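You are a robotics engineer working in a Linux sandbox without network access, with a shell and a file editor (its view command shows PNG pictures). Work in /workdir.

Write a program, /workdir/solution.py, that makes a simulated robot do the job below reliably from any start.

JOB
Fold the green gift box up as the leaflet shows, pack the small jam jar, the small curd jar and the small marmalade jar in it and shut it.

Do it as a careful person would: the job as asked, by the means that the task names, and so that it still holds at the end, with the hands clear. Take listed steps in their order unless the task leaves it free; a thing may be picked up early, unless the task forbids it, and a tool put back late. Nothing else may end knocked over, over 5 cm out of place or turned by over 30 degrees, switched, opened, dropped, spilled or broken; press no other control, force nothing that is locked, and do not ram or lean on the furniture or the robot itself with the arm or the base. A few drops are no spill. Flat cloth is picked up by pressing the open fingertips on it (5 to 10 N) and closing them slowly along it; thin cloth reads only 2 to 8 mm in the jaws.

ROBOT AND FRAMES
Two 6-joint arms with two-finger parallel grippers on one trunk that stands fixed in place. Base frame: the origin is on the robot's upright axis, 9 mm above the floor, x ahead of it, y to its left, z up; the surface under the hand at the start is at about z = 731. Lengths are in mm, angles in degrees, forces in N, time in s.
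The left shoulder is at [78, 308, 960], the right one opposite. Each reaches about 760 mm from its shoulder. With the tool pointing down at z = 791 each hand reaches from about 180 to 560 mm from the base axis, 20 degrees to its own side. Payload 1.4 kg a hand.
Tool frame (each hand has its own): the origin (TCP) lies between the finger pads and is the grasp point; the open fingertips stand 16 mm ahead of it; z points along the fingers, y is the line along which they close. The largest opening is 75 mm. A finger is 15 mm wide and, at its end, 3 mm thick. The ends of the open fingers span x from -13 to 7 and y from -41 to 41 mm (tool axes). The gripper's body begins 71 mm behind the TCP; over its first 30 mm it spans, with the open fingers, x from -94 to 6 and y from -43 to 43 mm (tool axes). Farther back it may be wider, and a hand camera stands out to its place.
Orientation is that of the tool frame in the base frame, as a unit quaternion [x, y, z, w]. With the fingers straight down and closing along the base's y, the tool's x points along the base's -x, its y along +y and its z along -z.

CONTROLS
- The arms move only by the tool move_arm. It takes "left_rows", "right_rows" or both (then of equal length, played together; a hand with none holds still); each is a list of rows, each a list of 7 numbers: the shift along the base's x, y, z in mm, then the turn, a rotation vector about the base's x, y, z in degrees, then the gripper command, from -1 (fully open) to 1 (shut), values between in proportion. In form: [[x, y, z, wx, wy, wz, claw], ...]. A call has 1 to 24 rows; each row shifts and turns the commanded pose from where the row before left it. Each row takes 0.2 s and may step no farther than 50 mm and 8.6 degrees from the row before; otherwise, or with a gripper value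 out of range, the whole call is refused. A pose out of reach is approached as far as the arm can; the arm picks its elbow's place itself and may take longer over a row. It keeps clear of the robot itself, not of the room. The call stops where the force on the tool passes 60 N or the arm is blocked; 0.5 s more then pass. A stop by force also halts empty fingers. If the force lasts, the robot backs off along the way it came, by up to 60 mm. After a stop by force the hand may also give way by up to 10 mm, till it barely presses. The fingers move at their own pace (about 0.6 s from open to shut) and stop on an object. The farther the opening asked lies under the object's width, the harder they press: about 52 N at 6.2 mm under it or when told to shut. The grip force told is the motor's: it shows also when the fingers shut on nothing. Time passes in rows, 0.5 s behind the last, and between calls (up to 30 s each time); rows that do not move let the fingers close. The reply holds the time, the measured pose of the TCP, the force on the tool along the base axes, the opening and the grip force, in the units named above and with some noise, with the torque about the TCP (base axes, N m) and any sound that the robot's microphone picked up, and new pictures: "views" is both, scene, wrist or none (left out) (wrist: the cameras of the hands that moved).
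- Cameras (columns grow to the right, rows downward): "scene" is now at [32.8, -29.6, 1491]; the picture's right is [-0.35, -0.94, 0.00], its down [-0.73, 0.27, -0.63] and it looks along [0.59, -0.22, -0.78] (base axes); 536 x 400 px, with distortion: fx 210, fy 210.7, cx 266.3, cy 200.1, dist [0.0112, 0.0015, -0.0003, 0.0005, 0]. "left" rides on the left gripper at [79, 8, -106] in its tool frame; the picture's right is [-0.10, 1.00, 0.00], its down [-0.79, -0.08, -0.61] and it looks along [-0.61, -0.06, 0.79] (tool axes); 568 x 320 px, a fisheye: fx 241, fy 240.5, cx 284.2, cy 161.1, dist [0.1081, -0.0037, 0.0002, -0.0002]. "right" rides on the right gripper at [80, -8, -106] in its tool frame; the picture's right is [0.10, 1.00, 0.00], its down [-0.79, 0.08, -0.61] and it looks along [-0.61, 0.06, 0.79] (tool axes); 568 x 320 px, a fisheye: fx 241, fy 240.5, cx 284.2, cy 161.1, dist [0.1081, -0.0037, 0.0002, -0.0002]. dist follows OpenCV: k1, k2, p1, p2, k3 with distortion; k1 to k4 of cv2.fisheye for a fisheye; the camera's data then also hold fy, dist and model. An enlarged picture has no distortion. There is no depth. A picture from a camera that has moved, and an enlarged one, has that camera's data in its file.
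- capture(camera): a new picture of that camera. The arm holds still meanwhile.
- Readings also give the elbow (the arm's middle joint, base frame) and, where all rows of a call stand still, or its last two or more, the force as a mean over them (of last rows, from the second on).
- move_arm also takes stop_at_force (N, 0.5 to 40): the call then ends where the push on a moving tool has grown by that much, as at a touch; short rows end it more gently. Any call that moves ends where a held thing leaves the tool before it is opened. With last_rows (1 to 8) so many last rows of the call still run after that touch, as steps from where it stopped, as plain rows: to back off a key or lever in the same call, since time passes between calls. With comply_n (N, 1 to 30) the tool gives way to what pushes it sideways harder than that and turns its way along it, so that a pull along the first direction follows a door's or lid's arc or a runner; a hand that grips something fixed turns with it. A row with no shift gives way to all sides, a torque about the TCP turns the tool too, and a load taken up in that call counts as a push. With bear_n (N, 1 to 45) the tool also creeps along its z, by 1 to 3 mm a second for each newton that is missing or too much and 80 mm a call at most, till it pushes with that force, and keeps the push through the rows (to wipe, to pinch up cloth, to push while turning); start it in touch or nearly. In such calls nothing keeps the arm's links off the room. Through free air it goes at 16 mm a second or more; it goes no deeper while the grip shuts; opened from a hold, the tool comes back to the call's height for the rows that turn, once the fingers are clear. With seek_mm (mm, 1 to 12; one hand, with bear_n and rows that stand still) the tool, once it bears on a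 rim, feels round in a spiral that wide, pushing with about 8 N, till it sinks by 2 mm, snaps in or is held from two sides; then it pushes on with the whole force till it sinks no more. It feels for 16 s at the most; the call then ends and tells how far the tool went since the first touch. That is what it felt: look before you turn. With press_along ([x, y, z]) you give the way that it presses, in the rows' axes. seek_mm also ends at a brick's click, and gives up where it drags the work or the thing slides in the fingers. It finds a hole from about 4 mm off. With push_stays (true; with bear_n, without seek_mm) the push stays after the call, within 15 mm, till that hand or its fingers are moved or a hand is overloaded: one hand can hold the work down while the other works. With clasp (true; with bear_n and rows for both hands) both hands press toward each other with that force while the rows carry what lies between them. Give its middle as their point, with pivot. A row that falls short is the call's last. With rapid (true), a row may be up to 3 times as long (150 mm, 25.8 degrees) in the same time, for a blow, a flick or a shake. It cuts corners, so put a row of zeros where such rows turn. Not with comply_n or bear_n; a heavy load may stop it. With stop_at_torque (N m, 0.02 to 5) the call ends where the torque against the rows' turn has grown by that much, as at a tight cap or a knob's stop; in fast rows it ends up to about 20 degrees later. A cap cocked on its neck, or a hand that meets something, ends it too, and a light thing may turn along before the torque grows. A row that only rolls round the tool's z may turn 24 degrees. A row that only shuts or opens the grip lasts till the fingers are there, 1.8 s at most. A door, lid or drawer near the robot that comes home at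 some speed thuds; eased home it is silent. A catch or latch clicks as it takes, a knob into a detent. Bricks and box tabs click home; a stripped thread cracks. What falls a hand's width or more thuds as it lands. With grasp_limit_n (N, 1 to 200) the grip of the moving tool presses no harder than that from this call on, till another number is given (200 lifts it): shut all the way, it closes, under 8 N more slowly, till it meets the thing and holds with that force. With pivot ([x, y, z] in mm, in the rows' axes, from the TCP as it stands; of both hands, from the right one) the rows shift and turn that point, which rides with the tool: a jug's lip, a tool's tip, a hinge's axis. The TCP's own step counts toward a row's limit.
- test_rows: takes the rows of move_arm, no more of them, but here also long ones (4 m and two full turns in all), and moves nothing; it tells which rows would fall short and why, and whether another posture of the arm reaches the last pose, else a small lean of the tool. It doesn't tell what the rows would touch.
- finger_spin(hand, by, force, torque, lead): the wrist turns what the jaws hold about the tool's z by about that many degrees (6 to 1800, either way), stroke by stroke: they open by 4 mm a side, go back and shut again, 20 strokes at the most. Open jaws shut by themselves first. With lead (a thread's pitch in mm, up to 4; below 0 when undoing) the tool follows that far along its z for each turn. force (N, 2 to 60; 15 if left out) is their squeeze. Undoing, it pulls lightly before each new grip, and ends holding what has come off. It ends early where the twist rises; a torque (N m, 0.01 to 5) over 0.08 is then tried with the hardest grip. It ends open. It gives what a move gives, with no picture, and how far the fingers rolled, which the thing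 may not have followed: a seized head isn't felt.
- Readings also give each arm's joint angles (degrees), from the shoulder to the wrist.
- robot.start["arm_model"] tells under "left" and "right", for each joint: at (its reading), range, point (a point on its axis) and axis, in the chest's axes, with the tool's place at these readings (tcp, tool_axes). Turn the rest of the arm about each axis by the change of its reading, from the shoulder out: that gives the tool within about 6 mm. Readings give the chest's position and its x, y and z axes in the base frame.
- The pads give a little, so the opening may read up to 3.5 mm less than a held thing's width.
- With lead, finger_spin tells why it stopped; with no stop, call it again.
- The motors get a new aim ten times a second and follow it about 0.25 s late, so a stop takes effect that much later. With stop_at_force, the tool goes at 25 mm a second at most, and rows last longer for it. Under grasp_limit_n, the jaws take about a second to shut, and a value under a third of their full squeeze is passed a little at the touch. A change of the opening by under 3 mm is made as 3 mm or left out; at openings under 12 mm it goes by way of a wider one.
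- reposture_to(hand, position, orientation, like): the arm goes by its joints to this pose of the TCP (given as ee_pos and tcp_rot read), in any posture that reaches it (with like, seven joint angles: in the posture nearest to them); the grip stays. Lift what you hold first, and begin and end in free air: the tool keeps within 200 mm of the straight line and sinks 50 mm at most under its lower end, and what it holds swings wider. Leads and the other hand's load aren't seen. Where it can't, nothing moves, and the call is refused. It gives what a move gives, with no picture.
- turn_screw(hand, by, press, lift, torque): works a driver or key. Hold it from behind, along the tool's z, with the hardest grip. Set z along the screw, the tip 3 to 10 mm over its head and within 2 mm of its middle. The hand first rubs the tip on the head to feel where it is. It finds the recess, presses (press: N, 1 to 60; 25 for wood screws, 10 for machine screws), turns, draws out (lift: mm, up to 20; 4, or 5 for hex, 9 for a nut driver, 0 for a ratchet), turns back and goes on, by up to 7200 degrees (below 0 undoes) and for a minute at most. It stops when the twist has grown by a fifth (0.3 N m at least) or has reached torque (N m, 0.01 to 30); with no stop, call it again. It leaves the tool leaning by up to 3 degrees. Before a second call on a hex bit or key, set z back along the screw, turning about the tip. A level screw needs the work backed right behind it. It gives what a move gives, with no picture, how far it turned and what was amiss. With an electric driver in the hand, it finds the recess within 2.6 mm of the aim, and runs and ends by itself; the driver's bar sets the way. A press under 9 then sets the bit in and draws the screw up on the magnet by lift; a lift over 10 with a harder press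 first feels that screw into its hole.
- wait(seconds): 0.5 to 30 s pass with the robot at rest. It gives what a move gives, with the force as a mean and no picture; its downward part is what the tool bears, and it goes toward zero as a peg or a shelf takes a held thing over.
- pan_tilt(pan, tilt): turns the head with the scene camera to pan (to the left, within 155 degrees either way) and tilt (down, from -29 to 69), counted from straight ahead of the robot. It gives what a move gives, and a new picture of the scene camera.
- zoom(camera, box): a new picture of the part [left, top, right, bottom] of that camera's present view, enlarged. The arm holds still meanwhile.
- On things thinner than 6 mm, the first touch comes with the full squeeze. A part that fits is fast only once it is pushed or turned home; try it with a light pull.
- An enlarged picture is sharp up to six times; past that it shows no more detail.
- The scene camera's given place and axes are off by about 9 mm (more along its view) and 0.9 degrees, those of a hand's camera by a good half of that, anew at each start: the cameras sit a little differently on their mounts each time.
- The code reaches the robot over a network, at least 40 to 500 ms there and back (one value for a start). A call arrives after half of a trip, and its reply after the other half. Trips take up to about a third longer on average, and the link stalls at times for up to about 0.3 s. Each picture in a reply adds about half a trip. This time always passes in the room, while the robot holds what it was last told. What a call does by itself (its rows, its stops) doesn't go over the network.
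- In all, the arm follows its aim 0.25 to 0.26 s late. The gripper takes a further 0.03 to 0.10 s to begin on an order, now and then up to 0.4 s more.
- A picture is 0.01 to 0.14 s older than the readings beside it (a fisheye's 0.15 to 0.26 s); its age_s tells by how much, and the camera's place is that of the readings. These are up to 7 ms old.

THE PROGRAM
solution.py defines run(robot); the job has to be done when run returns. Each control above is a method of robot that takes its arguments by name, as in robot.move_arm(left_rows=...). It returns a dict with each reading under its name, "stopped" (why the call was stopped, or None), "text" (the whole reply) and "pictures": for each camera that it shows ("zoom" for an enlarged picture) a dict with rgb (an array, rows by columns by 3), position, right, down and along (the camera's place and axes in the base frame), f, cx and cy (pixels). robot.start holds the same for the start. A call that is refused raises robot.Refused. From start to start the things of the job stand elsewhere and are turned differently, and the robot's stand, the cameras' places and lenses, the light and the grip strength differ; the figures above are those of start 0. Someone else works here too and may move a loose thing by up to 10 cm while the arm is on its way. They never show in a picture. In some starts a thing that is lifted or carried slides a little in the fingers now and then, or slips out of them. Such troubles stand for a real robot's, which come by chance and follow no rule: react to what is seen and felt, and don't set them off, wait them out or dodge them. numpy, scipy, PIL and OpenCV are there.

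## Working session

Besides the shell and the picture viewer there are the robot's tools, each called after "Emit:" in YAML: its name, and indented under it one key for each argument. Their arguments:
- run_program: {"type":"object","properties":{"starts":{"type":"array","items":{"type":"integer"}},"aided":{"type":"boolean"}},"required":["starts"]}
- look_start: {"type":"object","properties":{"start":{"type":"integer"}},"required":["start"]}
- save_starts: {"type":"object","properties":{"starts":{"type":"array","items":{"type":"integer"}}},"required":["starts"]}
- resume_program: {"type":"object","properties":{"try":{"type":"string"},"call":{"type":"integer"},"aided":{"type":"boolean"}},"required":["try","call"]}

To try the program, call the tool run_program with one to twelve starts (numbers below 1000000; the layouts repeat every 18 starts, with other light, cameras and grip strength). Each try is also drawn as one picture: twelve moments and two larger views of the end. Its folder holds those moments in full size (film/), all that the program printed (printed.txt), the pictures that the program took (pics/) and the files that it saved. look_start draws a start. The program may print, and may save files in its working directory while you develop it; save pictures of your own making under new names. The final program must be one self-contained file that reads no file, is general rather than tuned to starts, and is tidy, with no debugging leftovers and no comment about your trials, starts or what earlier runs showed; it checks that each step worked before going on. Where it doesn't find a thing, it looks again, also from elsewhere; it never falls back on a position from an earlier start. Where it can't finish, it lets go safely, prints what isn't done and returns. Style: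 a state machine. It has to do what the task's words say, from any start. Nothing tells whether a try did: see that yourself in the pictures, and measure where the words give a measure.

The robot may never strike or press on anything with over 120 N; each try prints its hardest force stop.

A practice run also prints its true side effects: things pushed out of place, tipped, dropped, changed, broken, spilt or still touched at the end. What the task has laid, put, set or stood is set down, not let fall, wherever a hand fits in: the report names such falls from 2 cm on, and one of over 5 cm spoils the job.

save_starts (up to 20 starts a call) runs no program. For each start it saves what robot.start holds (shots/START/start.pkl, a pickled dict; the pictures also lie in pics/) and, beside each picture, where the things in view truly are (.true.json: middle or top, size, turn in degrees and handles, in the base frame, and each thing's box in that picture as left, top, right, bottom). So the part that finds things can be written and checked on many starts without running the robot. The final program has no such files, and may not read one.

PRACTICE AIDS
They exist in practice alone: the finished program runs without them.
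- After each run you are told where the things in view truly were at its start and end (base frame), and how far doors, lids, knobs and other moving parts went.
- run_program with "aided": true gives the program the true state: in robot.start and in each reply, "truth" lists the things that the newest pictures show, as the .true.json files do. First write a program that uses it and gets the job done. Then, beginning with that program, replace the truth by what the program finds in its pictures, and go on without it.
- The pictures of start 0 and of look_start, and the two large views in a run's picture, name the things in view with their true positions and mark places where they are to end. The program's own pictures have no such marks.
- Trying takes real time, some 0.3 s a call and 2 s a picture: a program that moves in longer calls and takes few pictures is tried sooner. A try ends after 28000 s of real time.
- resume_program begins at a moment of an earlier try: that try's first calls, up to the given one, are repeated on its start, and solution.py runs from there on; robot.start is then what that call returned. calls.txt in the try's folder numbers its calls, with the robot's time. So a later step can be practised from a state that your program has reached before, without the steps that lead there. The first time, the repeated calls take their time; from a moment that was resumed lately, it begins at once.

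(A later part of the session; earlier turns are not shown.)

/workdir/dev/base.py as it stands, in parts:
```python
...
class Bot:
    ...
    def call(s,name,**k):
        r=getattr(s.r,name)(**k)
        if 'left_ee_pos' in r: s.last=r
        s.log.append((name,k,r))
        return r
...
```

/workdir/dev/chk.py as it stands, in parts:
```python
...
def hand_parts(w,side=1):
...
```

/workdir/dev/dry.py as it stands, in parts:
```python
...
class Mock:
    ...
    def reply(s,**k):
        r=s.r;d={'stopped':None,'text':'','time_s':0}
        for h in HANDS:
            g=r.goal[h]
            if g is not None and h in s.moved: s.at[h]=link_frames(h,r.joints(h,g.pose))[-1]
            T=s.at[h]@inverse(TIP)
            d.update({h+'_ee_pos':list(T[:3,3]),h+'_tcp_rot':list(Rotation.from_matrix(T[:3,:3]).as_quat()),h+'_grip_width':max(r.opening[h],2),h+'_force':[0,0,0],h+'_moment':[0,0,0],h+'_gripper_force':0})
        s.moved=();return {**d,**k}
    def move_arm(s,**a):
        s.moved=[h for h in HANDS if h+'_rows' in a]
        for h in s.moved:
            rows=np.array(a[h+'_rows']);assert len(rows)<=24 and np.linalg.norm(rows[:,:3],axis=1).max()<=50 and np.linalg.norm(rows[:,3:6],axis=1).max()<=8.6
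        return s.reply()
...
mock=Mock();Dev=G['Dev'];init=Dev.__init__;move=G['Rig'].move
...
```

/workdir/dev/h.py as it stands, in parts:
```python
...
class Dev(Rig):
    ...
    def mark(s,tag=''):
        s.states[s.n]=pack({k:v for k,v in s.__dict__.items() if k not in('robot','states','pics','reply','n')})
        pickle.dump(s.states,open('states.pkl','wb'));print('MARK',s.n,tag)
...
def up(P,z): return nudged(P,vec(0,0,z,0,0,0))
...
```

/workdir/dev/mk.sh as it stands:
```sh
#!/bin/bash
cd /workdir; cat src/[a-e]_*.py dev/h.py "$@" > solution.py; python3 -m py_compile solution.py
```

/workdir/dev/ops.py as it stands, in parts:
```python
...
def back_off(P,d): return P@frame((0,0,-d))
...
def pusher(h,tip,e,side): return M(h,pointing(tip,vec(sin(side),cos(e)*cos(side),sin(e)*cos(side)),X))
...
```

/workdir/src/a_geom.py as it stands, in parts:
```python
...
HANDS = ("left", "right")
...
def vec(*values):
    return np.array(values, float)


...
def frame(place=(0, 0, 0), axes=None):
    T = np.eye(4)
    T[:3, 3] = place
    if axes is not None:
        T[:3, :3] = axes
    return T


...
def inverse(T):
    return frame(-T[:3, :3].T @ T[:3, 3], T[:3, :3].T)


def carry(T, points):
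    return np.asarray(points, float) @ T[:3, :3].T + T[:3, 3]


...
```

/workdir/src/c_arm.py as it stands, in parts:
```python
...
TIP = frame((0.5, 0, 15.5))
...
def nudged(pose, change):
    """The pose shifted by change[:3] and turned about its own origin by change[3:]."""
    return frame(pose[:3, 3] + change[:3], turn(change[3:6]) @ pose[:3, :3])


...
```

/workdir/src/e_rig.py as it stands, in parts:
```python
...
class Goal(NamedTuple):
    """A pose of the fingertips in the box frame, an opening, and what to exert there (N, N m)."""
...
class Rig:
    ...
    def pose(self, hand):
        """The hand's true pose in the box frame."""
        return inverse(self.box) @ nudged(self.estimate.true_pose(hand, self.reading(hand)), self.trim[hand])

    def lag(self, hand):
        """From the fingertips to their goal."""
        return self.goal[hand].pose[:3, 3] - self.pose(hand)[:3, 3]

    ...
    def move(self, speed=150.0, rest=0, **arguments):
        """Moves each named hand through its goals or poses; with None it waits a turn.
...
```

```bash
cd /workdir && cat dev/dry.py dev/chk.py dev/e29.py dev/e30.py dev/e31.py dev/pv.py dev/lv.py; ls runs | tail -10
```

```text
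# dry run of solution.py on a kinematic mock: margins and clearances of every goal
import sys,os
exec(open('/workdir/dev/chk.py').read())
G={'__name__':'sol'};exec(compile(open('/workdir/solution.py').read(),'solution.py','exec'),G)
os.chdir('/tmp')
pic0=pickle.load(open('/workdir/shots/10/start.pkl','rb'))['pictures']
V='-v' in sys.argv
class Mock:
    Refused=RuntimeError;start={}
    def reply(s,**k):
        r=s.r;d={'stopped':None,'text':'','time_s':0}
        for h in HANDS:
            g=r.goal[h]
            if g is not None and h in s.moved: s.at[h]=link_frames(h,r.joints(h,g.pose))[-1]
            T=s.at[h]@inverse(TIP)
            d.update({h+'_ee_pos':list(T[:3,3]),h+'_tcp_rot':list(Rotation.from_matrix(T[:3,:3]).as_quat()),h+'_grip_width':max(r.opening[h],2),h+'_force':[0,0,0],h+'_moment':[0,0,0],h+'_gripper_force':0})
        s.moved=();return {**d,**k}
    def move_arm(s,**a):
        s.moved=[h for h in HANDS if h+'_rows' in a]
        for h in s.moved:
            rows=np.array(a[h+'_rows']);assert len(rows)<=24 and np.linalg.norm(rows[:,:3],axis=1).max()<=50 and np.linalg.norm(rows[:,3:6],axis=1).max()<=8.6
        return s.reply()
    def wait(s,**a): return s.reply()
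    def capture(s,camera):
        r=s.r
        if camera=='scene': return s.reply()
        C=s.at[camera]@r.nominal_mount[camera];d=dict(pic0[camera],position=C[:3,3],right=C[:3,0],down=C[:3,1],along=C[:3,2])
        p=G['Picture'](d);cam=r.pose(camera)@r.mount[camera]
        if not hasattr(s,'rays'): s.rays=p.rays(np.mgrid[:p.height:2,:p.width:2][::-1].reshape(2,-1).T+.5)
        m=panels_met(panel_frames(r.folds),cam[:3,3],s.rays@cam[:3,:3].T)[1].reshape(p.height//2,-1).astype(np.float32)
        m=cv2.resize(m,None,fx=2,fy=2)[...,None];d['rgb']=m*vec(50,100,70)+(1-m)*210
        return s.reply(pictures={camera:d})
mock=Mock();Dev=G['Dev'];init=Dev.__init__;move=G['Rig'].move
def ini(s,robot,state=None):
    init(s,robot,state);mock.r=s;mock.moved=HANDS;mock.at=dict(s.aim);s.reply=mock.reply();s.fresh={}
from scipy.spatial import cKDTree
def mv(s,**a):
    paths={h:a[h] if isinstance(a[h],list) else [a[h]] for h in HANDS if h in a}
    now={h:(s.pose(h),s.opening[h]) for h in HANDS};worst={}
    def low(k,v): worst[k]=min(worst.get(k,1e9),v)
    for i in range(max(map(len,paths.values()))):
        nxt=dict(now)
        for h,p in paths.items():
            if i<len(p) and p[i] is not None:
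                g=p[i] if isinstance(p[i],tuple) else (p[i],None);nxt[h]=(g[0],now[h][1] if g[1] is None else g[1])
                if len(g)>2:
                    q=joints_for(h,s.box@g[0]);lv,ax=tip_levers(h,q)@s.box[:3,:3];A=link_frames(h,q+(lv@g[2]+ax@g[3])/STIFFNESS)[-1]
                    low((h[0],'aimjm',8),joint_margin(h,A));low((h[0],'aimgap',30),body_gap(A))
        for t in (.25,.5,.75,1):
            cl={}
            for h in HANDS:
                P=between(now[h][0],nxt[h][0],t);parts=hand_parts(now[h][1]+t*(nxt[h][1]-now[h][1]),1 if h=='right' else -1);cl[h]=carry(P,np.concatenate(list(parts.values())))
                if h not in paths: continue
                low((h[0],'jm',12),joint_margin(h,s.box@P));low((h[0],'gap',25),body_gap(s.box@P))
                for nm,p in parts.items():
                    q=carry(P,p)
                    if nm[0]!='f': low((h[0],nm+':table',12),q[:,2].min())
                    else: q=q[p[:,2]<-24]
                    for n,d in panel_dist(q,s.folds).items(): low((h[0],nm+':'+SH(n),6),d.min())
            low(('','hands',45),cKDTree(cl['left']).query(cl['right'])[0].min())
        now=nxt
    bad=[f'{h}.{k} {v:.0f}' for (h,k,lim),v in worst.items() if v<lim and not (k.startswith('f') and k.endswith(':front') and v>1.5)]
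    if bad: print('  ~~',sys._getframe(2).f_code.co_name if sys._getframe(2).f_code.co_name not in('go','settle') else sys._getframe(3).f_code.co_name,s.n,*[now[h][0][:3,3].round() for h in paths],', '.join(bad))
    return move(s,**a)
Dev.__init__=ini;G['Rig'].move=mv;G['DRY']=True
if not V: G['print']=lambda *a,**k: print(*a) if a and isinstance(a[0],str) and a[0]=='MARK' else None
G['run'](mock);print('calls to',mock.r.n)
# offline clearance checks
exec(open('/workdir/dev/off.py').read())
def hand_parts(w,side=1):
    parts={}
    for nm,s in (('f+',1),('f-',-1)):
        p=[]
        for h in np.arange(0,87,3.):
            t=np.interp(h,[0,27,60,87],[2.7,7.4,21,22]);x0=max(-94,-6.2-0.92*h)
            for x in np.linspace(x0,6.3,max(2,int((6.3-x0)/5)+1)):
                tt=t if x>-12 else np.interp(x,[x0,-12],[max(2.7,t*.6),t])
                p+=[(x,s*w/2,-h),(x,s*(w/2+tt),-h)]
        parts[nm]=np.array(p)
    def box(a,b,st=7):
        g=np.stack(np.meshgrid(*[np.linspace(i,j,int(abs(j-i)/st)+2) for i,j in zip(a,b)]),-1).reshape(-1,3)
        return g[(np.isclose(g,a)|np.isclose(g,b)).any(1)]
    parts['body']=box((-94,-44,-112),(7,44,-84))
    parts['wrist']=np.r_[box((-74,-30,-270),(-14,30,-110),9),box((-138,-28,-205),(-78,28,-130),9)]
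    parts['cam']=np.r_[box((68,-8*side-15,-152),(106,-8*side+15,-113)),box((-14,-12,-138),(68,12,-124))]
    return parts
DM={}
for n,p in PANELS.items():
    m=np.ones((1400,1400),np.uint8);cv2.fillPoly(m,[np.round((np.array(p[3],float)+350)*2).astype(np.int32)],0)
    DM[n]=cv2.distanceTransform(m,cv2.DIST_L2,5)/2
def panel_dist(pts,folds):
    out={}
    for n,T in panel_frames(folds).items():
        q=carry(inverse(T),pts);i=np.clip(np.round((q[:,:2]+350)*2).astype(int),0,1399)
        out[n]=np.hypot(DM[n][i[:,1],i[:,0]],np.maximum(0,abs(q[:,2]-1.5)-1.5))
    return out
SH=lambda n:''.join(w[0] for w in n.split()) if ' ' in n else n
def check(tag,hand,P,w,folds={},other=None,boxes=((400,0,740,-90),),near=8):
    parts=hand_parts(w,1 if hand=='right' else -1);msg=[]
    for nm,p in parts.items():
        q=carry(P,p)
        if nm[0]!='f' and q[:,2].min()<near+4: msg.append(f'{nm}:table {q[:,2].min():.0f}')
        for n,d in panel_dist(q,folds).items():
            if d.min()<near: msg.append(f'{nm}:{SH(n)} {d.min():.0f}'+(f'@{-p[d.argmin(),2]:.0f}' if nm[0]=='f' else ''))
    if other is not None:
        from scipy.spatial import cKDTree
        o=carry(other[0],np.concatenate(list(hand_parts(other[1],-1 if hand=='right' else 1).values())))
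        msg.append(f'other {cKDTree(o).query(carry(P,np.concatenate(list(parts.values()))))[0].min():.0f}')
    ms=[]
    for b in boxes:
        W=frame(b[:3],turn(b[3]*Z))@P;ms.append(f'{joint_margin(hand,W):.0f}/{body_gap(W):.0f}')
    print(f'{tag:10s}',P[:3,3],'m',' '.join(ms),'|',', '.join(msg))
def body_gap(W):
    c=carry(W,[-20,0,-103]);h=(c[2]-850)/100;return c[0]-247+36.5*h+13*max(h,-1.4)**2
def mirror(P): return np.diag([-1.,1,1,1])@P@np.diag([1.,-1,1,1])
def padpose(tip,toe,lean,op,out):
    P=hand_pose(tip,toe,lean);s=np.sign(P[:3,1]@out)
    return P@frame((0,-s*op/2,0))
def places(tag,items,xs=(360,400,440,480),ys=(-100,-50,0,50,100),yaws=range(-210,31,15),z=740):
    """items: list of (hand,pose). prints per yaw the best (x,y) and its score"""
    out=[]
    for yaw in yaws:
        best=(-999,)
        for x in xs:
            for y in ys:
                B=frame((x,y,z),turn(yaw*Z));sc=min(min(joint_margin(h,B@P),body_gap(B@P)-15) for h,P in items)
                if sc>best[0]: best=(sc,x,y)
        if best[0]>0: out.append(f'{yaw}:{best[0]:.0f}@{best[1]},{best[2]}')
    print(tag,' '.join(out))
def M(hand,P): return P if hand=='right' else mirror(P)
def pointing(tip,axis,camera):
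    """hand at tip whose wrist lies along axis from it, camera side toward camera"""
    z=-unit(axis);x=unit(camera-z*(camera@z));return frame(tip,np.column_stack([x,np.cross(z,x),z]))
def run(robot):
    r=Dev(robot,('047_start10',99))

    crack(r,'right','front',(-25,-114.4),-Y,180,45,25*Y)
    r.folds['front']=20;r.estimate.box_may_have_moved(5,2);look(r,'right',free=['front'],reaches=WIDE)
    crack(r,'right','flap',(0,END_Y),Y,180,45)
    r.folds['flap']=20;r.estimate.box_may_have_moved(5,2);look(r,'right',free=['flap'],reaches=WIDE);r.mark()
    raise_front(r,'right');r.mark()
def run(robot):
    r=Dev(robot,('050_start10',144))
    raise_back(r,'right')
def run(robot):
    r=Dev(robot,('050_start10',144));h='right';o='left';u=0
    def rep(t):
        r.call('capture',camera=o);b=r.T[''];print(t,r.pose(h)[:3,3],r.force(h).round(),b['centre'],b['yaw'],b['tilt']);return b['tilt']
    G=r.goal[h];rep('now')
    r.move(**{h:[G.pose,up(G.pose,25)]},speed=60);rep('up')
    r.move(**{h:Goal(up(G.pose,25),25)},rest=2);t=rep('opened')
    for e in (60,90,110):
        if t: r.move(**{h:pusher(h,vec(-30,25,29),e,20)});t=rep(f'e{e}')
    if t: return
    r.estimate.box_may_have_moved(8,3);look(r,o,reaches=WIDE)
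    for e,f,w in ((42,12,0),(42,17,0),(42,22,0),(42,30,0),(60,22,0),(60,32,0),(88,35,0)):
        P=pusher(h,vec(-20,15,4),e,20)
        r.move(**{h:Goal(up(P,14),w)});r.move(**{h:Goal(P,push=-2*Z)},speed=30);r.move(**{h:Goal(P,push=-f*Z)},speed=100,rest=10)
        r.move(**{h:[P,up(P,25)]},speed=60)
        if rep(f'e{e} f{f}'):
            r.move(**{h:Goal(up(P,25),25)},rest=2)
            if rep('opened'): return
        r.estimate.box_may_have_moved(8,3);look(r,o,reaches=WIDE)
# usage: pv.py RUN cols scale name... (substring of pics or film/ files)
import sys,glob,cv2,numpy as np
run=glob.glob(f'/workdir/runs/{sys.argv[1]}*')[0];cols=int(sys.argv[2]);S=float(sys.argv[3]);ims=[]
for a in sys.argv[4:]:
    a,*crop=a.split(':')
    for f in sorted(glob.glob(f'{run}/{a}*.png' if '/' in a else f'{run}/pics/*{a}*.png')):
        im=cv2.imread(f)
        if crop: l,t,r,b=map(int,crop[0].split(','));im=im[t:b,l:r]
        im=cv2.resize(im,None,fx=S,fy=S,interpolation=cv2.INTER_CUBIC if S>1 else cv2.INTER_AREA);cv2.putText(im,f.split('/')[-1][:-4],(3,14),0,.5,(0,255,255),1);ims.append(im)
h=max(i.shape[0] for i in ims);w=max(i.shape[1] for i in ims);out=np.zeros((h*-(-len(ims)//cols),w*cols,3),np.uint8)
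for k,i in enumerate(ims): out[k//cols*h:k//cols*h+i.shape[0],k%cols*w:k%cols*w+i.shape[1]]=i
cv2.imwrite('/workdir/view/m.png',out)
# usage: lv.py run i j ... : overlays of looks (red: before, yellow: after)
exec(open('/workdir/dev/off.py').read())
def getpic(L):
    p=Picture.__new__(Picture);p.__dict__.update(L['pic']);p.rgb=p.rgb.astype(np.float32);return p
def after(L,change=None):
    c=L['out'][0] if change is None else change
    return nudged(L['camera'],c),{**L['folds'],**{n:L['folds'][n]+d for n,d in zip(L['free'],c[6:])}}
def draw(p,*states,S=2):
    im=cv2.resize(np.clip(p.rgb,0,255).astype(np.uint8),None,fx=S,fy=S,interpolation=cv2.INTER_CUBIC)
    for (cam,folds),col in zip(states,((255,0,0),(255,255,0))):
        for x,y in green_outline(p,cam,folds)[:,4:6]: cv2.circle(im,(int((x+.5)*S),int((y+.5)*S)),1,col,-1)
    return im
if __name__=='__main__':
    Ls=pickle.load(open(glob.glob(f'/workdir/runs/{sys.argv[1]}*/looks.pkl')[0],'rb'))
    ims=[draw(getpic(Ls[int(i)]),(Ls[int(i)]['camera'],Ls[int(i)]['folds']),after(Ls[int(i)])) for i in sys.argv[2:]]
    im=np.concatenate(ims,0)
    cv2.imwrite('/workdir/view/lv.png',im[...,::-1])
044_start10
045_start10
046_start10
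047_start10
048_start10
049_start10
050_start10
051_start10
052_start10
053_start10
```

```bash
cd /workdir && ls runs/052_start10 runs/052_start10/film runs/052_start10/pics; cat runs/052_start10/printed.txt | tail -30; ls view
```

```text
runs/052_start10:
calls.txt
film
film.png
pics
printed.txt
solution.py

runs/052_start10/film:
00_198s.png
01_198s.png
02_198s.png
03_209s.png
04_209s.png
05_209s.png
06_209s.png
07_209s.png
08_209s.png
09_218s.png
10_218s.png
11_218s.png

runs/052_start10/pics:
176_left.json
176_left.png
  ! 149 stopped in row 3 (left hand): the force on the tool passed its limit at 60 N (the readings are from after the stop); the commanded pose is now the measured one stops so far: 1, the hardest at 60 N | stopped in row 3 (left hand): the force on the tool passed its limit at 60 N (the readings are from after the stop); the commanded pose is now the measured one
Traceback (most recent call last):
  File "solution.py", line 933, in run
    raise_back(r,'right')
    ~~~~~~~~~~^^^^^^^^^^^
  File "solution.py", line 919, in raise_back
    lift_off(r,h);r.rep('left alone',o,cam=o);r.mark()
    ~~~~~~~~^^^^^
  File "solution.py", line 901, in lift_off
    P=r.pose(h);r.move(**{h:[P,up(P,20)]},speed=60);r.move(**{h:up(P,z)})
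                                                    ~~~~~~^^^^^^^^^^^^^^^
  File "solution.py", line 769, in move
    return Rig.move(s,**a)
           ~~~~~~~~^^^^^^^
  File "solution.py", line 688, in move
    raise Trouble(f"a move was stopped: {reply['stopped'] or 'out of reach'}")
<run_path>.Trouble: a move was stopped: stopped in row 3 (left hand): the force on the tool passed its limit at 60 N (the readings are from after the stop); the commanded pose is now the measured one
a.png
b.png
lv.png
m.png
```

```bash
cd /workdir && python3 dev/pv.py 052 2 1 film/02 film/05 film/08 film/11 && cat runs/052_start10/calls.txt | tail -8 | cut -c1-400
```

```text
142 203.5 s capture
143 206.0 s move_arm
144 206.3 s capture
145 208.8 s move_arm
146 210.6 s move_arm
147 212.8 s move_arm
148 216.0 s move_arm
149 217.5 s move_arm
```

View /workdir/view/m.png

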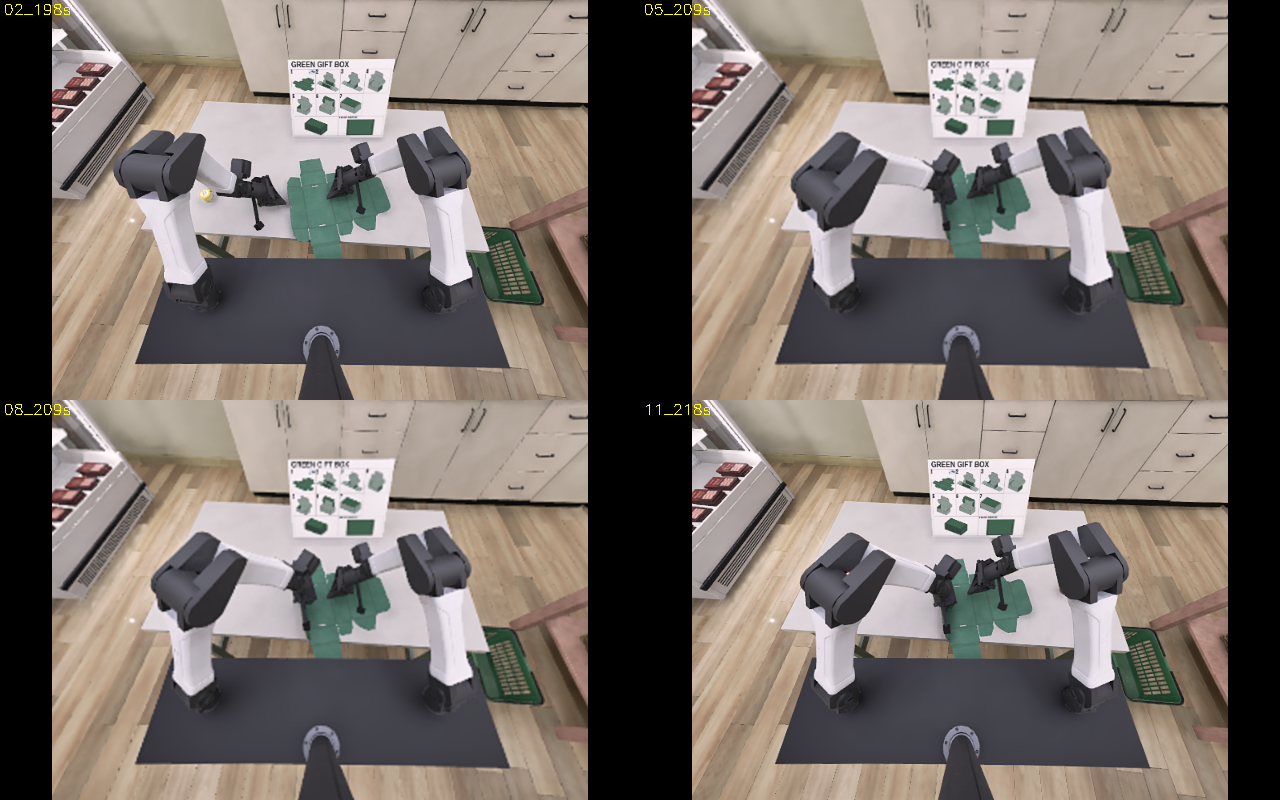

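```bash
cd /workdir && python3 - <<'E'
import re
s=open('dev/dry.py').read()
s=s.replace("""    def move_arm(s,**a):
        s.moved=[h for h in HANDS if h+'_rows' in a]
""","""    def move_arm(s,**a):
        s.moved=[h for h in HANDS if h+'_rows' in a]
        least=1e9
        for i in range(len(a[s.moved[0]+'_rows'])):
            for h in s.moved: s.cmd[h]=nudged(s.cmd[h]@inverse(TIP),np.array(a[h+'_rows'][i][:6]))@TIP
            cl=[carry(s.cmd[h],np.concatenate(list(hand_parts(s.r.opening[h],1 if h=='right' else -1).values()))) for h in HANDS]
            least=min(least,cKDTree(cl[0]).query(cl[1])[0].min())
        if least<45: print('  ~~ aims',s.r.n+1,round(least),*[(inverse(s.r.box)@s.cmd[h])[:3,3] for h in HANDS])
""")
s=s.replace("mock.at=dict(s.aim);","mock.at=dict(s.aim);mock.cmd=dict(s.aim);")
open('dev/dry.py','w').write(s)
E
dev/mk.sh dev/ops.py dev/e30.py && python3 dev/dry.py
```

```text
  ~~ lift_off 148 [-30.  38.  84.] .hands 45
MARK 150 
  ~~ raise_back 158 [  0. 179. 117.] r.f+:flap 0, r.f-:flap 0
  ~~ raise_back 160 [  0. 132. 113.] r.f+:flap 0, r.f-:flap 0
  ~~ raise_back 162 [  0. 100.  76.] r.f+:lid 0, r.f-:lid 4
  ~~ raise_back 164 [  0. -26.   4.] [ 0. 77. 47.] r.f+:lid 1
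  ~~ raise_back 166 [  0. -26.   4.] [ 0. 56. 54.] r.f+:lid 0, r.f-:lid 0, r.body:lid 0, r.body:flap 0, r.body:lw 4, r.wrist:lid 4, r.wrist:flap 4
  ~~ raise_back 168 [  0. -26.   4.] [ 0. 33. 50.] r.f+:back 4, r.f+:lid 0, r.f-:back 4, r.f-:lid 0
  ~~ raise_back 170 [  0. -26.   4.] [ 0. 17. 41.] r.f+:back 6, r.f+:lid 4, .hands 37
  ~~ raise_back 172 [  0. -26.   4.] [ 0. 12. 36.] l.body:lid 2, l.body:flap 1, l.wrist:flap 0, .hands 33
  ~~ raise_back 174 [  0. -26.   4.] [ 0. 77. 47.] l.body:lid 1, l.body:flap 0, l.wrist:lid 3, l.wrist:flap 0, .hands 35
MARK 180 
calls to 180
```

```bash
cd /workdir && cat > dev/e32.py <<'E'
def run(robot):
    r=Dev(robot,('050_start10',144));h='right';o='left';u=0
    def rep(t):
        r.rep(t,h,o,cam='scene');print('    read',r.reply['right_force'],r.reply['left_force'],r.reply['right_gripper_force'])
    rep('start')
    P=pusher(h,vec(u,-26,4),103,18)
    r.move(**{o:[frame((0,-15,80))@P,up(P,14)]});r.move(**{o:Goal(P,push=-3*Z)},speed=30);rep('touch');r.move(**{o:Goal(P,push=-24*Z)},speed=80);rep('pressed')
    r.call('zoom',camera='scene',box=[150,170,270,260])
    Q=r.pose(h)
    for f in (15,8,0):
        r.move(**{h:Goal(Q,push=-f*Z)},speed=60);rep(f'f{f}')
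    for z in (10,20,30):
        r.move(**{h:up(Q,z)},speed=60);rep(f'z{z}')
    r.call('zoom',camera='scene',box=[150,170,270,260]);r.call('capture',camera='right');r.call('capture',camera='left')
    r.mark()
E
dev/mk.sh dev/ops.py dev/e32.py
```

```text
(no output)
```

Emit:
resume_program:
  try: "050_start10"
  call: 144
  aided: true

```text
start 10: the program ran to its end; ended at 226 s after 22 calls; force stops 0; side effects: preserves box is still touched; picture: runs/054_start10/film.png
truly, at the start (base frame, mm): green gift box middle [378.0, 13.0, 750.0], turned -66.0 degrees; small jam jar middle [547.0, 221.0, 768.0], turned -179.0 degrees; green gift box inside top [381.0, 14.0, 751.0], turned -66.0 degrees; small curd jar middle [448.0, 307.0, 768.0], turned 30.0 degrees; small marmalade jar middle [609.0, -188.0, 768.0], turned 60.0 degrees; green gift box right front ear middle [350.0, -124.0, 750.0], turned to -0.0 degrees (shut 90.0, open 0.0); green gift box front wall middle [302.0, -22.0, 750.0], turned to 0.0 degrees (shut 90.0, open 0.0); green gift box right outer wall middle [429.0, -101.0, 750.0], turned to -0.0 degrees (shut 90.0, open 0.0); green gift box right wall top middle [444.0, -133.0, 750.0], turned to -0.0 degrees (shut 90.0, open 0.0); green gift box right inner wall middle [458.0, -164.0, 750.0], turned to -0.0 degrees (shut 90.0, open 0.0); green gift box right back ear middle [498.0, -56.0, 750.0], turned to 0.0 degrees (shut 90.0, open 0.0); green gift box left front ear middle [257.0, 81.0, 750.0], turned to -0.0 degrees (shut 90.0, open 0.0); green gift box back wall middle [454.0, 47.0, 750.0], turned to -0.0 degrees (shut 90.0, open 0.0); green gift box left outer wall middle [326.0, 126.0, 750.0],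 turned to -0.0 degrees (shut 90.0, open 0.0); green gift box left wall top middle [312.0, 158.0, 750.0], turned to -0.0 degrees (shut 90.0, open 0.0); green gift box left back ear middle [406.0, 149.0, 750.0], turned to 0.0 degrees (shut 90.0, open 0.0)
truly, at the end (base frame, mm): green gift box middle [393.0, 10.0, 755.0], turned -170.0 degrees; small jam jar middle [500.0, 449.0, 768.0], turned -150.0 degrees; green gift box inside top [394.0, 7.0, 757.0], turned -170.0 degrees; small curd jar middle [418.0, 444.0, 768.0], turned 31.0 degrees; green gift box front wall middle [382.0, 73.0, 778.0], turned to 72.1 degrees (shut 90.0, open 0.0); green gift box back wall middle [407.0, -71.0, 764.0], turned to -0.1 degrees (shut 90.0, open 0.0); green gift box left back ear middle [518.0, -50.0, 764.0], turned to 0.1 degrees (shut 90.0, open 0.0); green gift box right front ear middle [271.0, 54.0, 777.0], turned to -0.9 degrees (shut 90.0, open 0.0); green gift box lid middle [421.0, -151.0, 772.0], turned to 0.1 degrees (shut 90.0, open 0.0); green gift box left outer wall middle [516.0, 32.0, 756.0], turned to 1.4 degrees (shut 90.0, open 0.0); green gift box right outer wall middle [270.0, -11.0, 756.0], turned to 1.4 degrees (shut 90.0, open 0.0); green gift box left front ear middle [493.0, 93.0, 777.0], turned to -0.9 degrees (shut 90.0, open 0.0); green gift box right back ear middle [296.0, -89.0, 764.0], turned to 0.1 degrees (shut 90.0, open 0.0); green gift box left lid wing middle [525.0, -132.0, 772.0], turned to 0.1 degrees (shut 90.0, open 0.0); green gift box right wall top middle [236.0, -17.0, 757.0], turned to 0.0 degrees (shut 90.0, open 0.0); green gift box right lid wing middle [318.0, -169.0, 772.0], turned to 0.1 degrees (shut 90.0, open 0.0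)
truly, parts that move: green gift box right front ear turns from 90 (shut) to 0 (open) degrees: -0 at the start, -12.9 to 0.2 on the way, -0.9 at the end; green gift box front wall turns from 90 (shut) to 0 (open) degrees: 0 at the start, 0 to 141.2 on the way, 72.1 at the end; green gift box right outer wall turns from 90 (shut) to 0 (open) degrees: -0 at the start, -0 to 1.4 on the way, 1.4 at the end; green gift box right wall top turns from 90 (shut) to 0 (open) degrees: -0 at the start, -0 to -0 on the way, 0 at the end; green gift box right inner wall turns from 90 (shut) to 0 (open) degrees: -0 at the start, -0 to -0 on the way, -0 at the end; green gift box right back ear turns from 90 (shut) to 0 (open) degrees: 0 at the start, 0 to 0.1 on the way, 0.1 at the end; green gift box left front ear turns from 90 (shut) to 0 (open) degrees: -0 at the start, -12.9 to 0.1 on the way, -0.9 at the end; green gift box back wall turns from 90 (shut) to 0 (open) degrees: -0 at the start, -0.1 to -0 on the way, -0.1 at the end
145 start R[-24.2  39.8  -0.2] F[  1.  -1. -22.] w0 L[ -31.9 -106.1  122.1] F[ 1.  0. -0.] w0 box 393 10 750 -170  front=74
    read [-1.2, -2.1, 22.2] [-0.9, -0.7, -1.3] 41.6
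148 touch R[-24.3  39.8  -0.2] F[  1.  -0. -22.] w0 L[  4.  -34.9   3.9] F[-0.  2. -7.] w0 box 393 10 750 -170  front=72
    read [-2.9, -1.7, 23.1] [-2.4, 2.8, 3.7] 42.0
150 pressed R[-24.4  39.8  -0.3] F[  1.  -0. -22.] w0 L[  5.5 -42.1  -0.5] F[  0.   2. -27.] w0 box 393 10 750 -170  front=72
    read [-2.7, -2.6, 22.4] [0.4, 1.0, 22.6] 41.9
153 f15 R[-24.3  39.4   1. ] F[  1.   1. -16.] w0 L[  5.7 -42.   -0.4] F[  0.   2. -27.] w0 box 393 10 750 -170  front=72
    read [-0.1, -1.7, 14.9] [-0.7, 0.1, 23.7] 41.7
155 f8 R[-25.   38.5   2.6] F[ 1.  1. -9.] w0 L[  5.7 -42.   -0.4] F[  0.   2. -27.] w0 box 393 10 750 -170  front=72
    read [1.0, -1.8, 8.2] [-1.1, 0.4, 22.5] 41.5
157 f0 R[-24.6  36.9   4.7] F[ 1.  1. -1.] w0 L[  5.8 -42.   -0.4] F[  0.   2. -27.] w0 box 393 10 750 -170  front=72
    read [1.7, -0.4, -2.7] [-1.8, -0.7, 24.2] 41.8
159 z10 R[-24.8  37.7   5. ] F[3. 4. 3.] w0 L[  6.  -41.9  -0.3] F[  0.   2. -27.] w0 box 393 10 750 -170  front=72
    read [3.8, 1.8, -2.8] [-0.4, 0.9, 23.7] 42.0
161 z20 R[-25.4  39.6   7.9] F[4. 5. 5.] w0 L[  6.3 -41.7   0.1] F[  0.   2. -27.] w0 box 393 10 751 -170 t2 front=72
    read [4.2, 3.3, -8.1] [-0.8, 1.5, 23.5] 41.8
163 z30 R[-25.2  39.   14.6] F[4. 6. 7.] w0 L[  6.  -42.    1.2] F[ -0.   2. -28.] w0 box 393 10 755 -170 t6 front=72 lo=1 ro=1
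    read [2.0, 2.7, -7.4] [-0.8, 1.5, 24.9] 42.3
MARK 166
```

```bash
cd /workdir && ls runs/054_start10/pics | grep png | tr '\n' ' '; python3 dev/pv.py 054 2 1.2 zoom right left
```

```text
176_left.png 177_scene.png 180_scene.png 182_scene.png 183_zoom.png 185_scene.png 187_scene.png 189_scene.png 191_scene.png 193_scene.png 195_scene.png 196_zoom.png 197_right.png 198_left.png 
```

View /workdir/view/m.png

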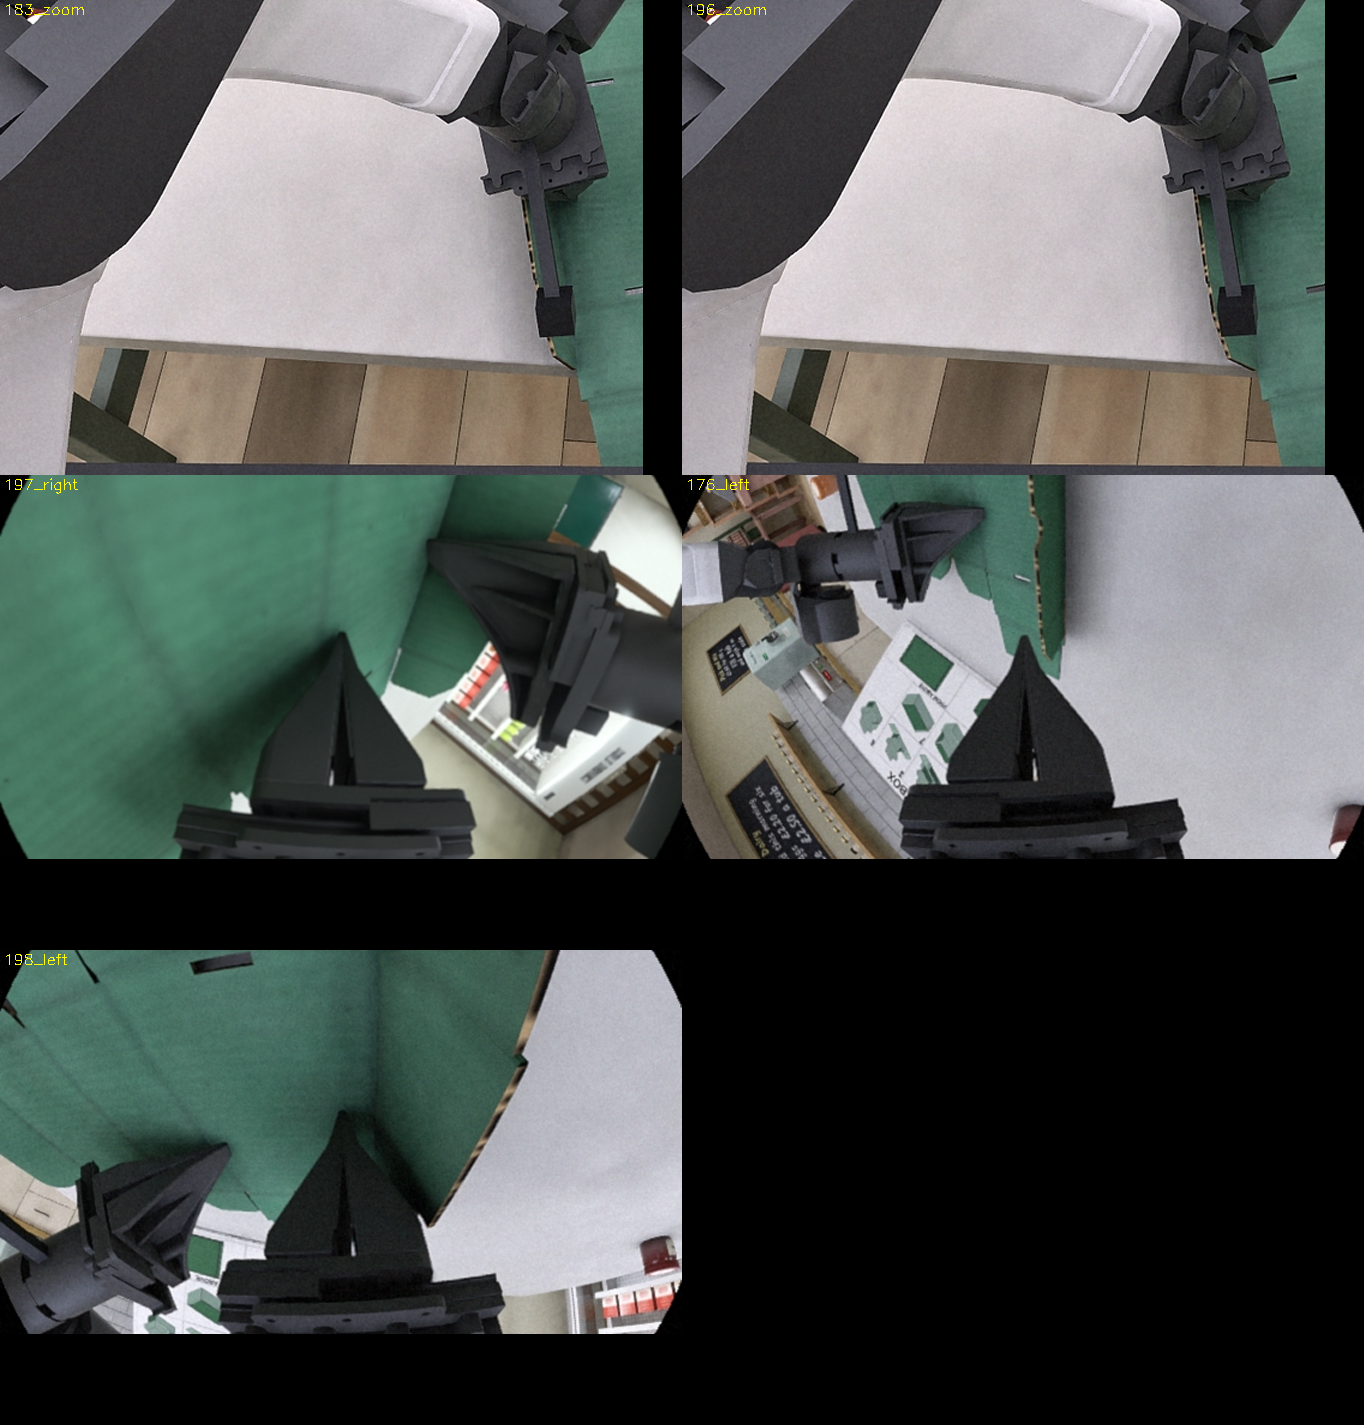

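```bash
cd /workdir && cat > dev/e33.py <<'E'
def run(robot):
    r=Dev(robot,('054_start10',166));h='right';o='left';u=0
    def rep(t): r.rep(t,h,cam='scene');return r.lag(h)[2]>6
    Q=up(r.goal[h].pose,-30)
    r.move(**{h:Q},speed=60);rep('down')
    r.move(**{h:back_off(Q,25)},speed=60)
    if rep('along'):
        r.move(**{h:Goal(back_off(Q,25),15)},speed=60,rest=2)
        if rep('opened'): return
    for e,side,f in ((42,10,22),(42,10,12),(42,25,22),(60,25,22),(60,10,22),(75,25,22),(75,25,35),(75,0,22),(75,0,35)):
        P=pusher(h,vec(-30,36,4),e,side)
        r.move(**{h:Goal(up(P,14),0)});r.move(**{h:Goal(P,push=-2*Z)},speed=30);r.move(**{h:Goal(P,push=-f*Z)},speed=80,rest=10)
        print(r.pose(h)[:3,3],end=' ')
        P=r.pose(h);r.move(**{h:[P,up(P,22)]},speed=60)
        if rep(f'e{e} s{side} f{f}'):
            r.move(**{h:[P,back_off(P,25)]},speed=60)
            if rep('along'):
                r.move(**{h:Goal(back_off(P,25),15)},speed=60,rest=2)
                if rep('opened'): return
E
dev/mk.sh dev/ops.py dev/e33.py
```

```text
(no output)
```

Emit:
resume_program:
  try: "054_start10"
  call: 166
  aided: true

```text
start 10: the program ran to its end; ended at 335 s after 55 calls; force stops 0; side effects: preserves box is still touched; picture: runs/055_start10/film.png
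truly, at the start (base frame, mm): green gift box middle [378.0, 13.0, 750.0], turned -66.0 degrees; small jam jar middle [547.0, 221.0, 768.0], turned -179.0 degrees; green gift box inside top [381.0, 14.0, 751.0], turned -66.0 degrees; small curd jar middle [448.0, 307.0, 768.0], turned 30.0 degrees; small marmalade jar middle [609.0, -188.0, 768.0], turned 60.0 degrees; green gift box right front ear middle [350.0, -124.0, 750.0], turned to -0.0 degrees (shut 90.0, open 0.0); green gift box front wall middle [302.0, -22.0, 750.0], turned to 0.0 degrees (shut 90.0, open 0.0); green gift box right outer wall middle [429.0, -101.0, 750.0], turned to -0.0 degrees (shut 90.0, open 0.0); green gift box right wall top middle [444.0, -133.0, 750.0], turned to -0.0 degrees (shut 90.0, open 0.0); green gift box right inner wall middle [458.0, -164.0, 750.0], turned to -0.0 degrees (shut 90.0, open 0.0); green gift box right back ear middle [498.0, -56.0, 750.0], turned to 0.0 degrees (shut 90.0, open 0.0); green gift box left front ear middle [257.0, 81.0, 750.0], turned to -0.0 degrees (shut 90.0, open 0.0); green gift box back wall middle [454.0, 47.0, 750.0], turned to -0.0 degrees (shut 90.0, open 0.0); green gift box left outer wall middle [326.0, 126.0, 750.0], turned to -0.0 degrees (shut 90.0, open 0.0); green gift box left wall top middle [312.0, 158.0, 750.0], turned to -0.0 degrees (shut 90.0, open 0.0); green gift box left back ear middle [406.0, 149.0, 750.0], turned to 0.0 degrees (shut 90.0, open 0.0)
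truly, at the end (base frame, mm): green gift box middle [384.0, -10.0, 750.0], turned 180.0 degrees; small jam jar middle [500.0, 449.0, 768.0], turned -150.0 degrees; green gift box inside top [384.0, -14.0, 751.0], turned 180.0 degrees; small curd jar middle [418.0, 444.0, 768.0], turned 31.0 degrees; green gift box front wall middle [384.0, 54.0, 778.0], turned to 65.9 degrees (shut 90.0, open 0.0); green gift box back wall middle [383.0, -93.0, 750.0], turned to 0.0 degrees (shut 90.0, open 0.0); green gift box left outer wall middle [509.0, -11.0, 750.0], turned to 0.4 degrees (shut 90.0, open 0.0); green gift box right front ear middle [272.0, 55.0, 777.0], turned to -0.8 degrees (shut 90.0, open 0.0); green gift box left back ear middle [496.0, -92.0, 750.0], turned to 0.1 degrees (shut 90.0, open 0.0); green gift box left front ear middle [497.0, 53.0, 777.0], turned to -0.8 degrees (shut 90.0, open 0.0); green gift box right outer wall middle [259.0, -9.0, 750.0], turned to 0.5 degrees (shut 90.0, open 0.0); green gift box left wall top middle [544.0, -11.0, 750.0], turned to 0.0 degrees (shut 90.0, open 0.0); green gift box lid middle [383.0, -175.0, 750.0], turned to -0.0 degrees (shut 90.0, open 0.0); green gift box right wall top middle [224.0, -9.0, 750.0], turned to -0.0 degrees (shut 90.0, open 0.0); green gift box right back ear middle [271.0, -91.0, 750.0], turned to 0.3 degrees (shut 90.0, open 0.0); green gift box left inner wall middle [577.0, -11.0, 750.0], turned to -0.0 degrees (shut 90.0, open 0.0)
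truly, parts that move: green gift box right front ear turns from 90 (shut) to 0 (open) degrees: -0 at the start, -12.9 to 0.2 on the way, -0.8 at the end; green gift box front wall turns from 90 (shut) to 0 (open) degrees: 0 at the start, 0 to 141.2 on the way, 65.9 at the end; green gift box right outer wall turns from 90 (shut) to 0 (open) degrees: -0 at the start, -0 to 1.4 on the way, 0.5 at the end; green gift box right wall top turns from 90 (shut) to 0 (open) degrees: -0 at the start, -0 to -0 on the way, -0 at the end; green gift box right inner wall turns from 90 (shut) to 0 (open) degrees: -0 at the start, -0 to -0 on the way, -0 at the end; green gift box right back ear turns from 90 (shut) to 0 (open) degrees: 0 at the start, 0 to 0.3 on the way, 0.3 at the end; green gift box left front ear turns from 90 (shut) to 0 (open) degrees: -0 at the start, -12.9 to 0.1 on the way, -0.8 at the end; green gift box back wall turns from 90 (shut) to 0 (open) degrees: -0 at the start, -0.7 to -0 on the way, 0 at the end
168 down R[-24.   38.3   4.1] F[ 1. -1. -0.] w0 box 393 10 750 -170  front=72
170 along R[-20.5  46.4   9.6] F[4. 9. 7.] w0 box 391 4 752 -172 t3 front=72
172 opened R[-19.   45.4  12.4] F[4. 9. 6.] w15 box 391 0 750 -173 t1 front=71
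[-18.7  48.2  -0.2] 177 e42 s10 f22 R[-19.6  48.1  11.7] F[3. 5. 5.] w0 box 391 2 754 -173 t5 front=70
179 along R[-18.1  51.5  13.5] F[4. 9. 7.] w0 box 391 0 755 -174 t6 front=70 lo=1 ro=1
[-19.   47.    1.6] 184 e42 s10 f12 R[-13.9  45.4  26.2] F[ 1.  2. -0.] w0 box 391 1 750 -173  front=70
[-20.9  37.5  -1.3] 189 e42 s25 f22 R[-22.8  38.4  13.3] F[5. 4. 5.] w0 box 390 -1 755 -175 t6 front=70 lo=1 ro=1
191 along R[-13.5  48.4  11.1] F[6. 8. 7.] w0 box 384 -10 753 180 t4 front=70
[-18.6  39.1  -0.2] 196 e60 s25 f22 R[-13.6  36.1  23.9] F[0. 1. 0.] w0 box 384 -10 750 180  front=66
[-24.1  37.7   0.5] 201 e60 s10 f22 R[-21.1  35.3  26.9] F[ 0.  1. -0.] w0 box 384 -10 750 180  front=66
[-15.9  41.4  -0.4] 206 e75 s25 f22 R[-14.7  38.7  24.8] F[-0.  1. -0.] w0 box 384 -10 750 180  front=66
[-12.8  41.   -6.4] 211 e75 s25 f35 R[-9.2 37.7 18.2] F[0. 1. 0.] w0 box 384 -10 750 180  front=66
[-25.1  36.    0.1] 216 e75 s0 f22 R[-22.1  32.7  26.2] F[0. 1. 1.] w0 box 384 -10 750 180  front=66
[-20.7  38.9  -6.9] 221 e75 s0 f35 R[-16.6  35.5  18.7] F[0. 2. 1.] w0 box 384 -10 750 180  front=66
```

```bash
cd /workdir && grep -n "def raise_front" -A12 runs/048_start10/solution.py | cut -c1-260; cat runs/048_start10/printed.txt | tail -14 | cut -c1-200
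```

```text
909:def raise_front(r,h):
910-    o=OTHER[h];u=-30
911-    press(r,h,pusher(h,vec(u,38,4),42,10))
912-    path=wall_stroke(h,-1,u,10,[(8,45,0),(25,45,1),(45,45,3),(65,48,4),(90,55,4.5),(115,62,5),(140,72,6),(155,78,8),(168,80,12)])
913-    P=path[0].pose
914-    r.move(**{o:[Goal(frame((0,-35,70))@P,0),frame((0,-30,8))@P]});look(r,o,free=['front'],doubt=4);r.move(**{o:frame((0,-22,0))@P});r.settle(o);r.mark()
915-    for G in path:
916-        r.move(**{o:G},speed=80);r.rep('fr',o,h,cam=o);print('     lag',r.lag(o),r.lag(h))
917-    path=wall_stroke(h,-1,u,10,[(150,78,4),(125,72,2),(100,65,0),(75,55,0),(55,50,0)])
918-    r.move(**{o:path+[frame((0,-40,50))@path[-1].pose]},speed=100);r.folds['front']=88;look(r,o,free=['front'],doubt=8,reaches=WIDE);r.rep('free')
919-    lift_off(r,h)
920-def run(robot):
921-    r=Dev(robot,('047_start10',99))
     lag [-0.6  1.1 -5. ] [-5.9 -1.9  3.5]
150 fr L[-28.7 -54.7  57.3] F[0. 4. 0.] w0 R[-24.1  39.9   0.3] F[  1.  -1. -22.] w0 box 393 10 752 -170 t3 back=2 front=86
     lag [-1.3 -1.  -3.8] [-5.9 -1.9  3.7]
152 fr L[-28.2 -34.3  49.9] F[ 0.  5. -2.] w0 R[-24.2  39.7  -0.1] F[  1.  -1. -22.] w0 box 393 11 750 -170  front=112
     lag [-1.8  0.9  0.5] [-5.8 -1.7  4.1]
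154 fr L[-28.1 -16.3  38. ] F[ 0.  4. -5.] w0 R[-24.3  39.7  -0.1] F[  1.  -1. -22.] w0 box 393 10 750 -170  front=135 lfe=-2 rfe=-2
     lag [-1.9  1.9  0.1] [-5.7 -1.7  4.1]
156 fr L[-27.5 -12.4  33.3] F[ -0.   5. -11.] w0 R[-24.3  39.7  -0.2] F[  1.  -1. -22.] w0 box 393 10 750 -170  front=141 lfe=-13 rfe=-13
     lag [-2.5  6.3 -6. ] [-5.7 -1.7  4.2]
158 fr L[-28.  -10.4  28.9] F[ -0.   5. -19.] w0 R[-24.4  39.7  -0.2] F[  1.  -1. -22.] w0 box 393 10 750 -170  front=147 lfe=-27 rfe=-27
     lag [ -2.    8.9 -12.4] [-5.6 -1.7  4.2]
  look l 165/203 err [ 1.1 -0.6] 0.5 front=82/82
160 free box 393 10 750 -170  front=82 lfe=-11
MARK 162 
```

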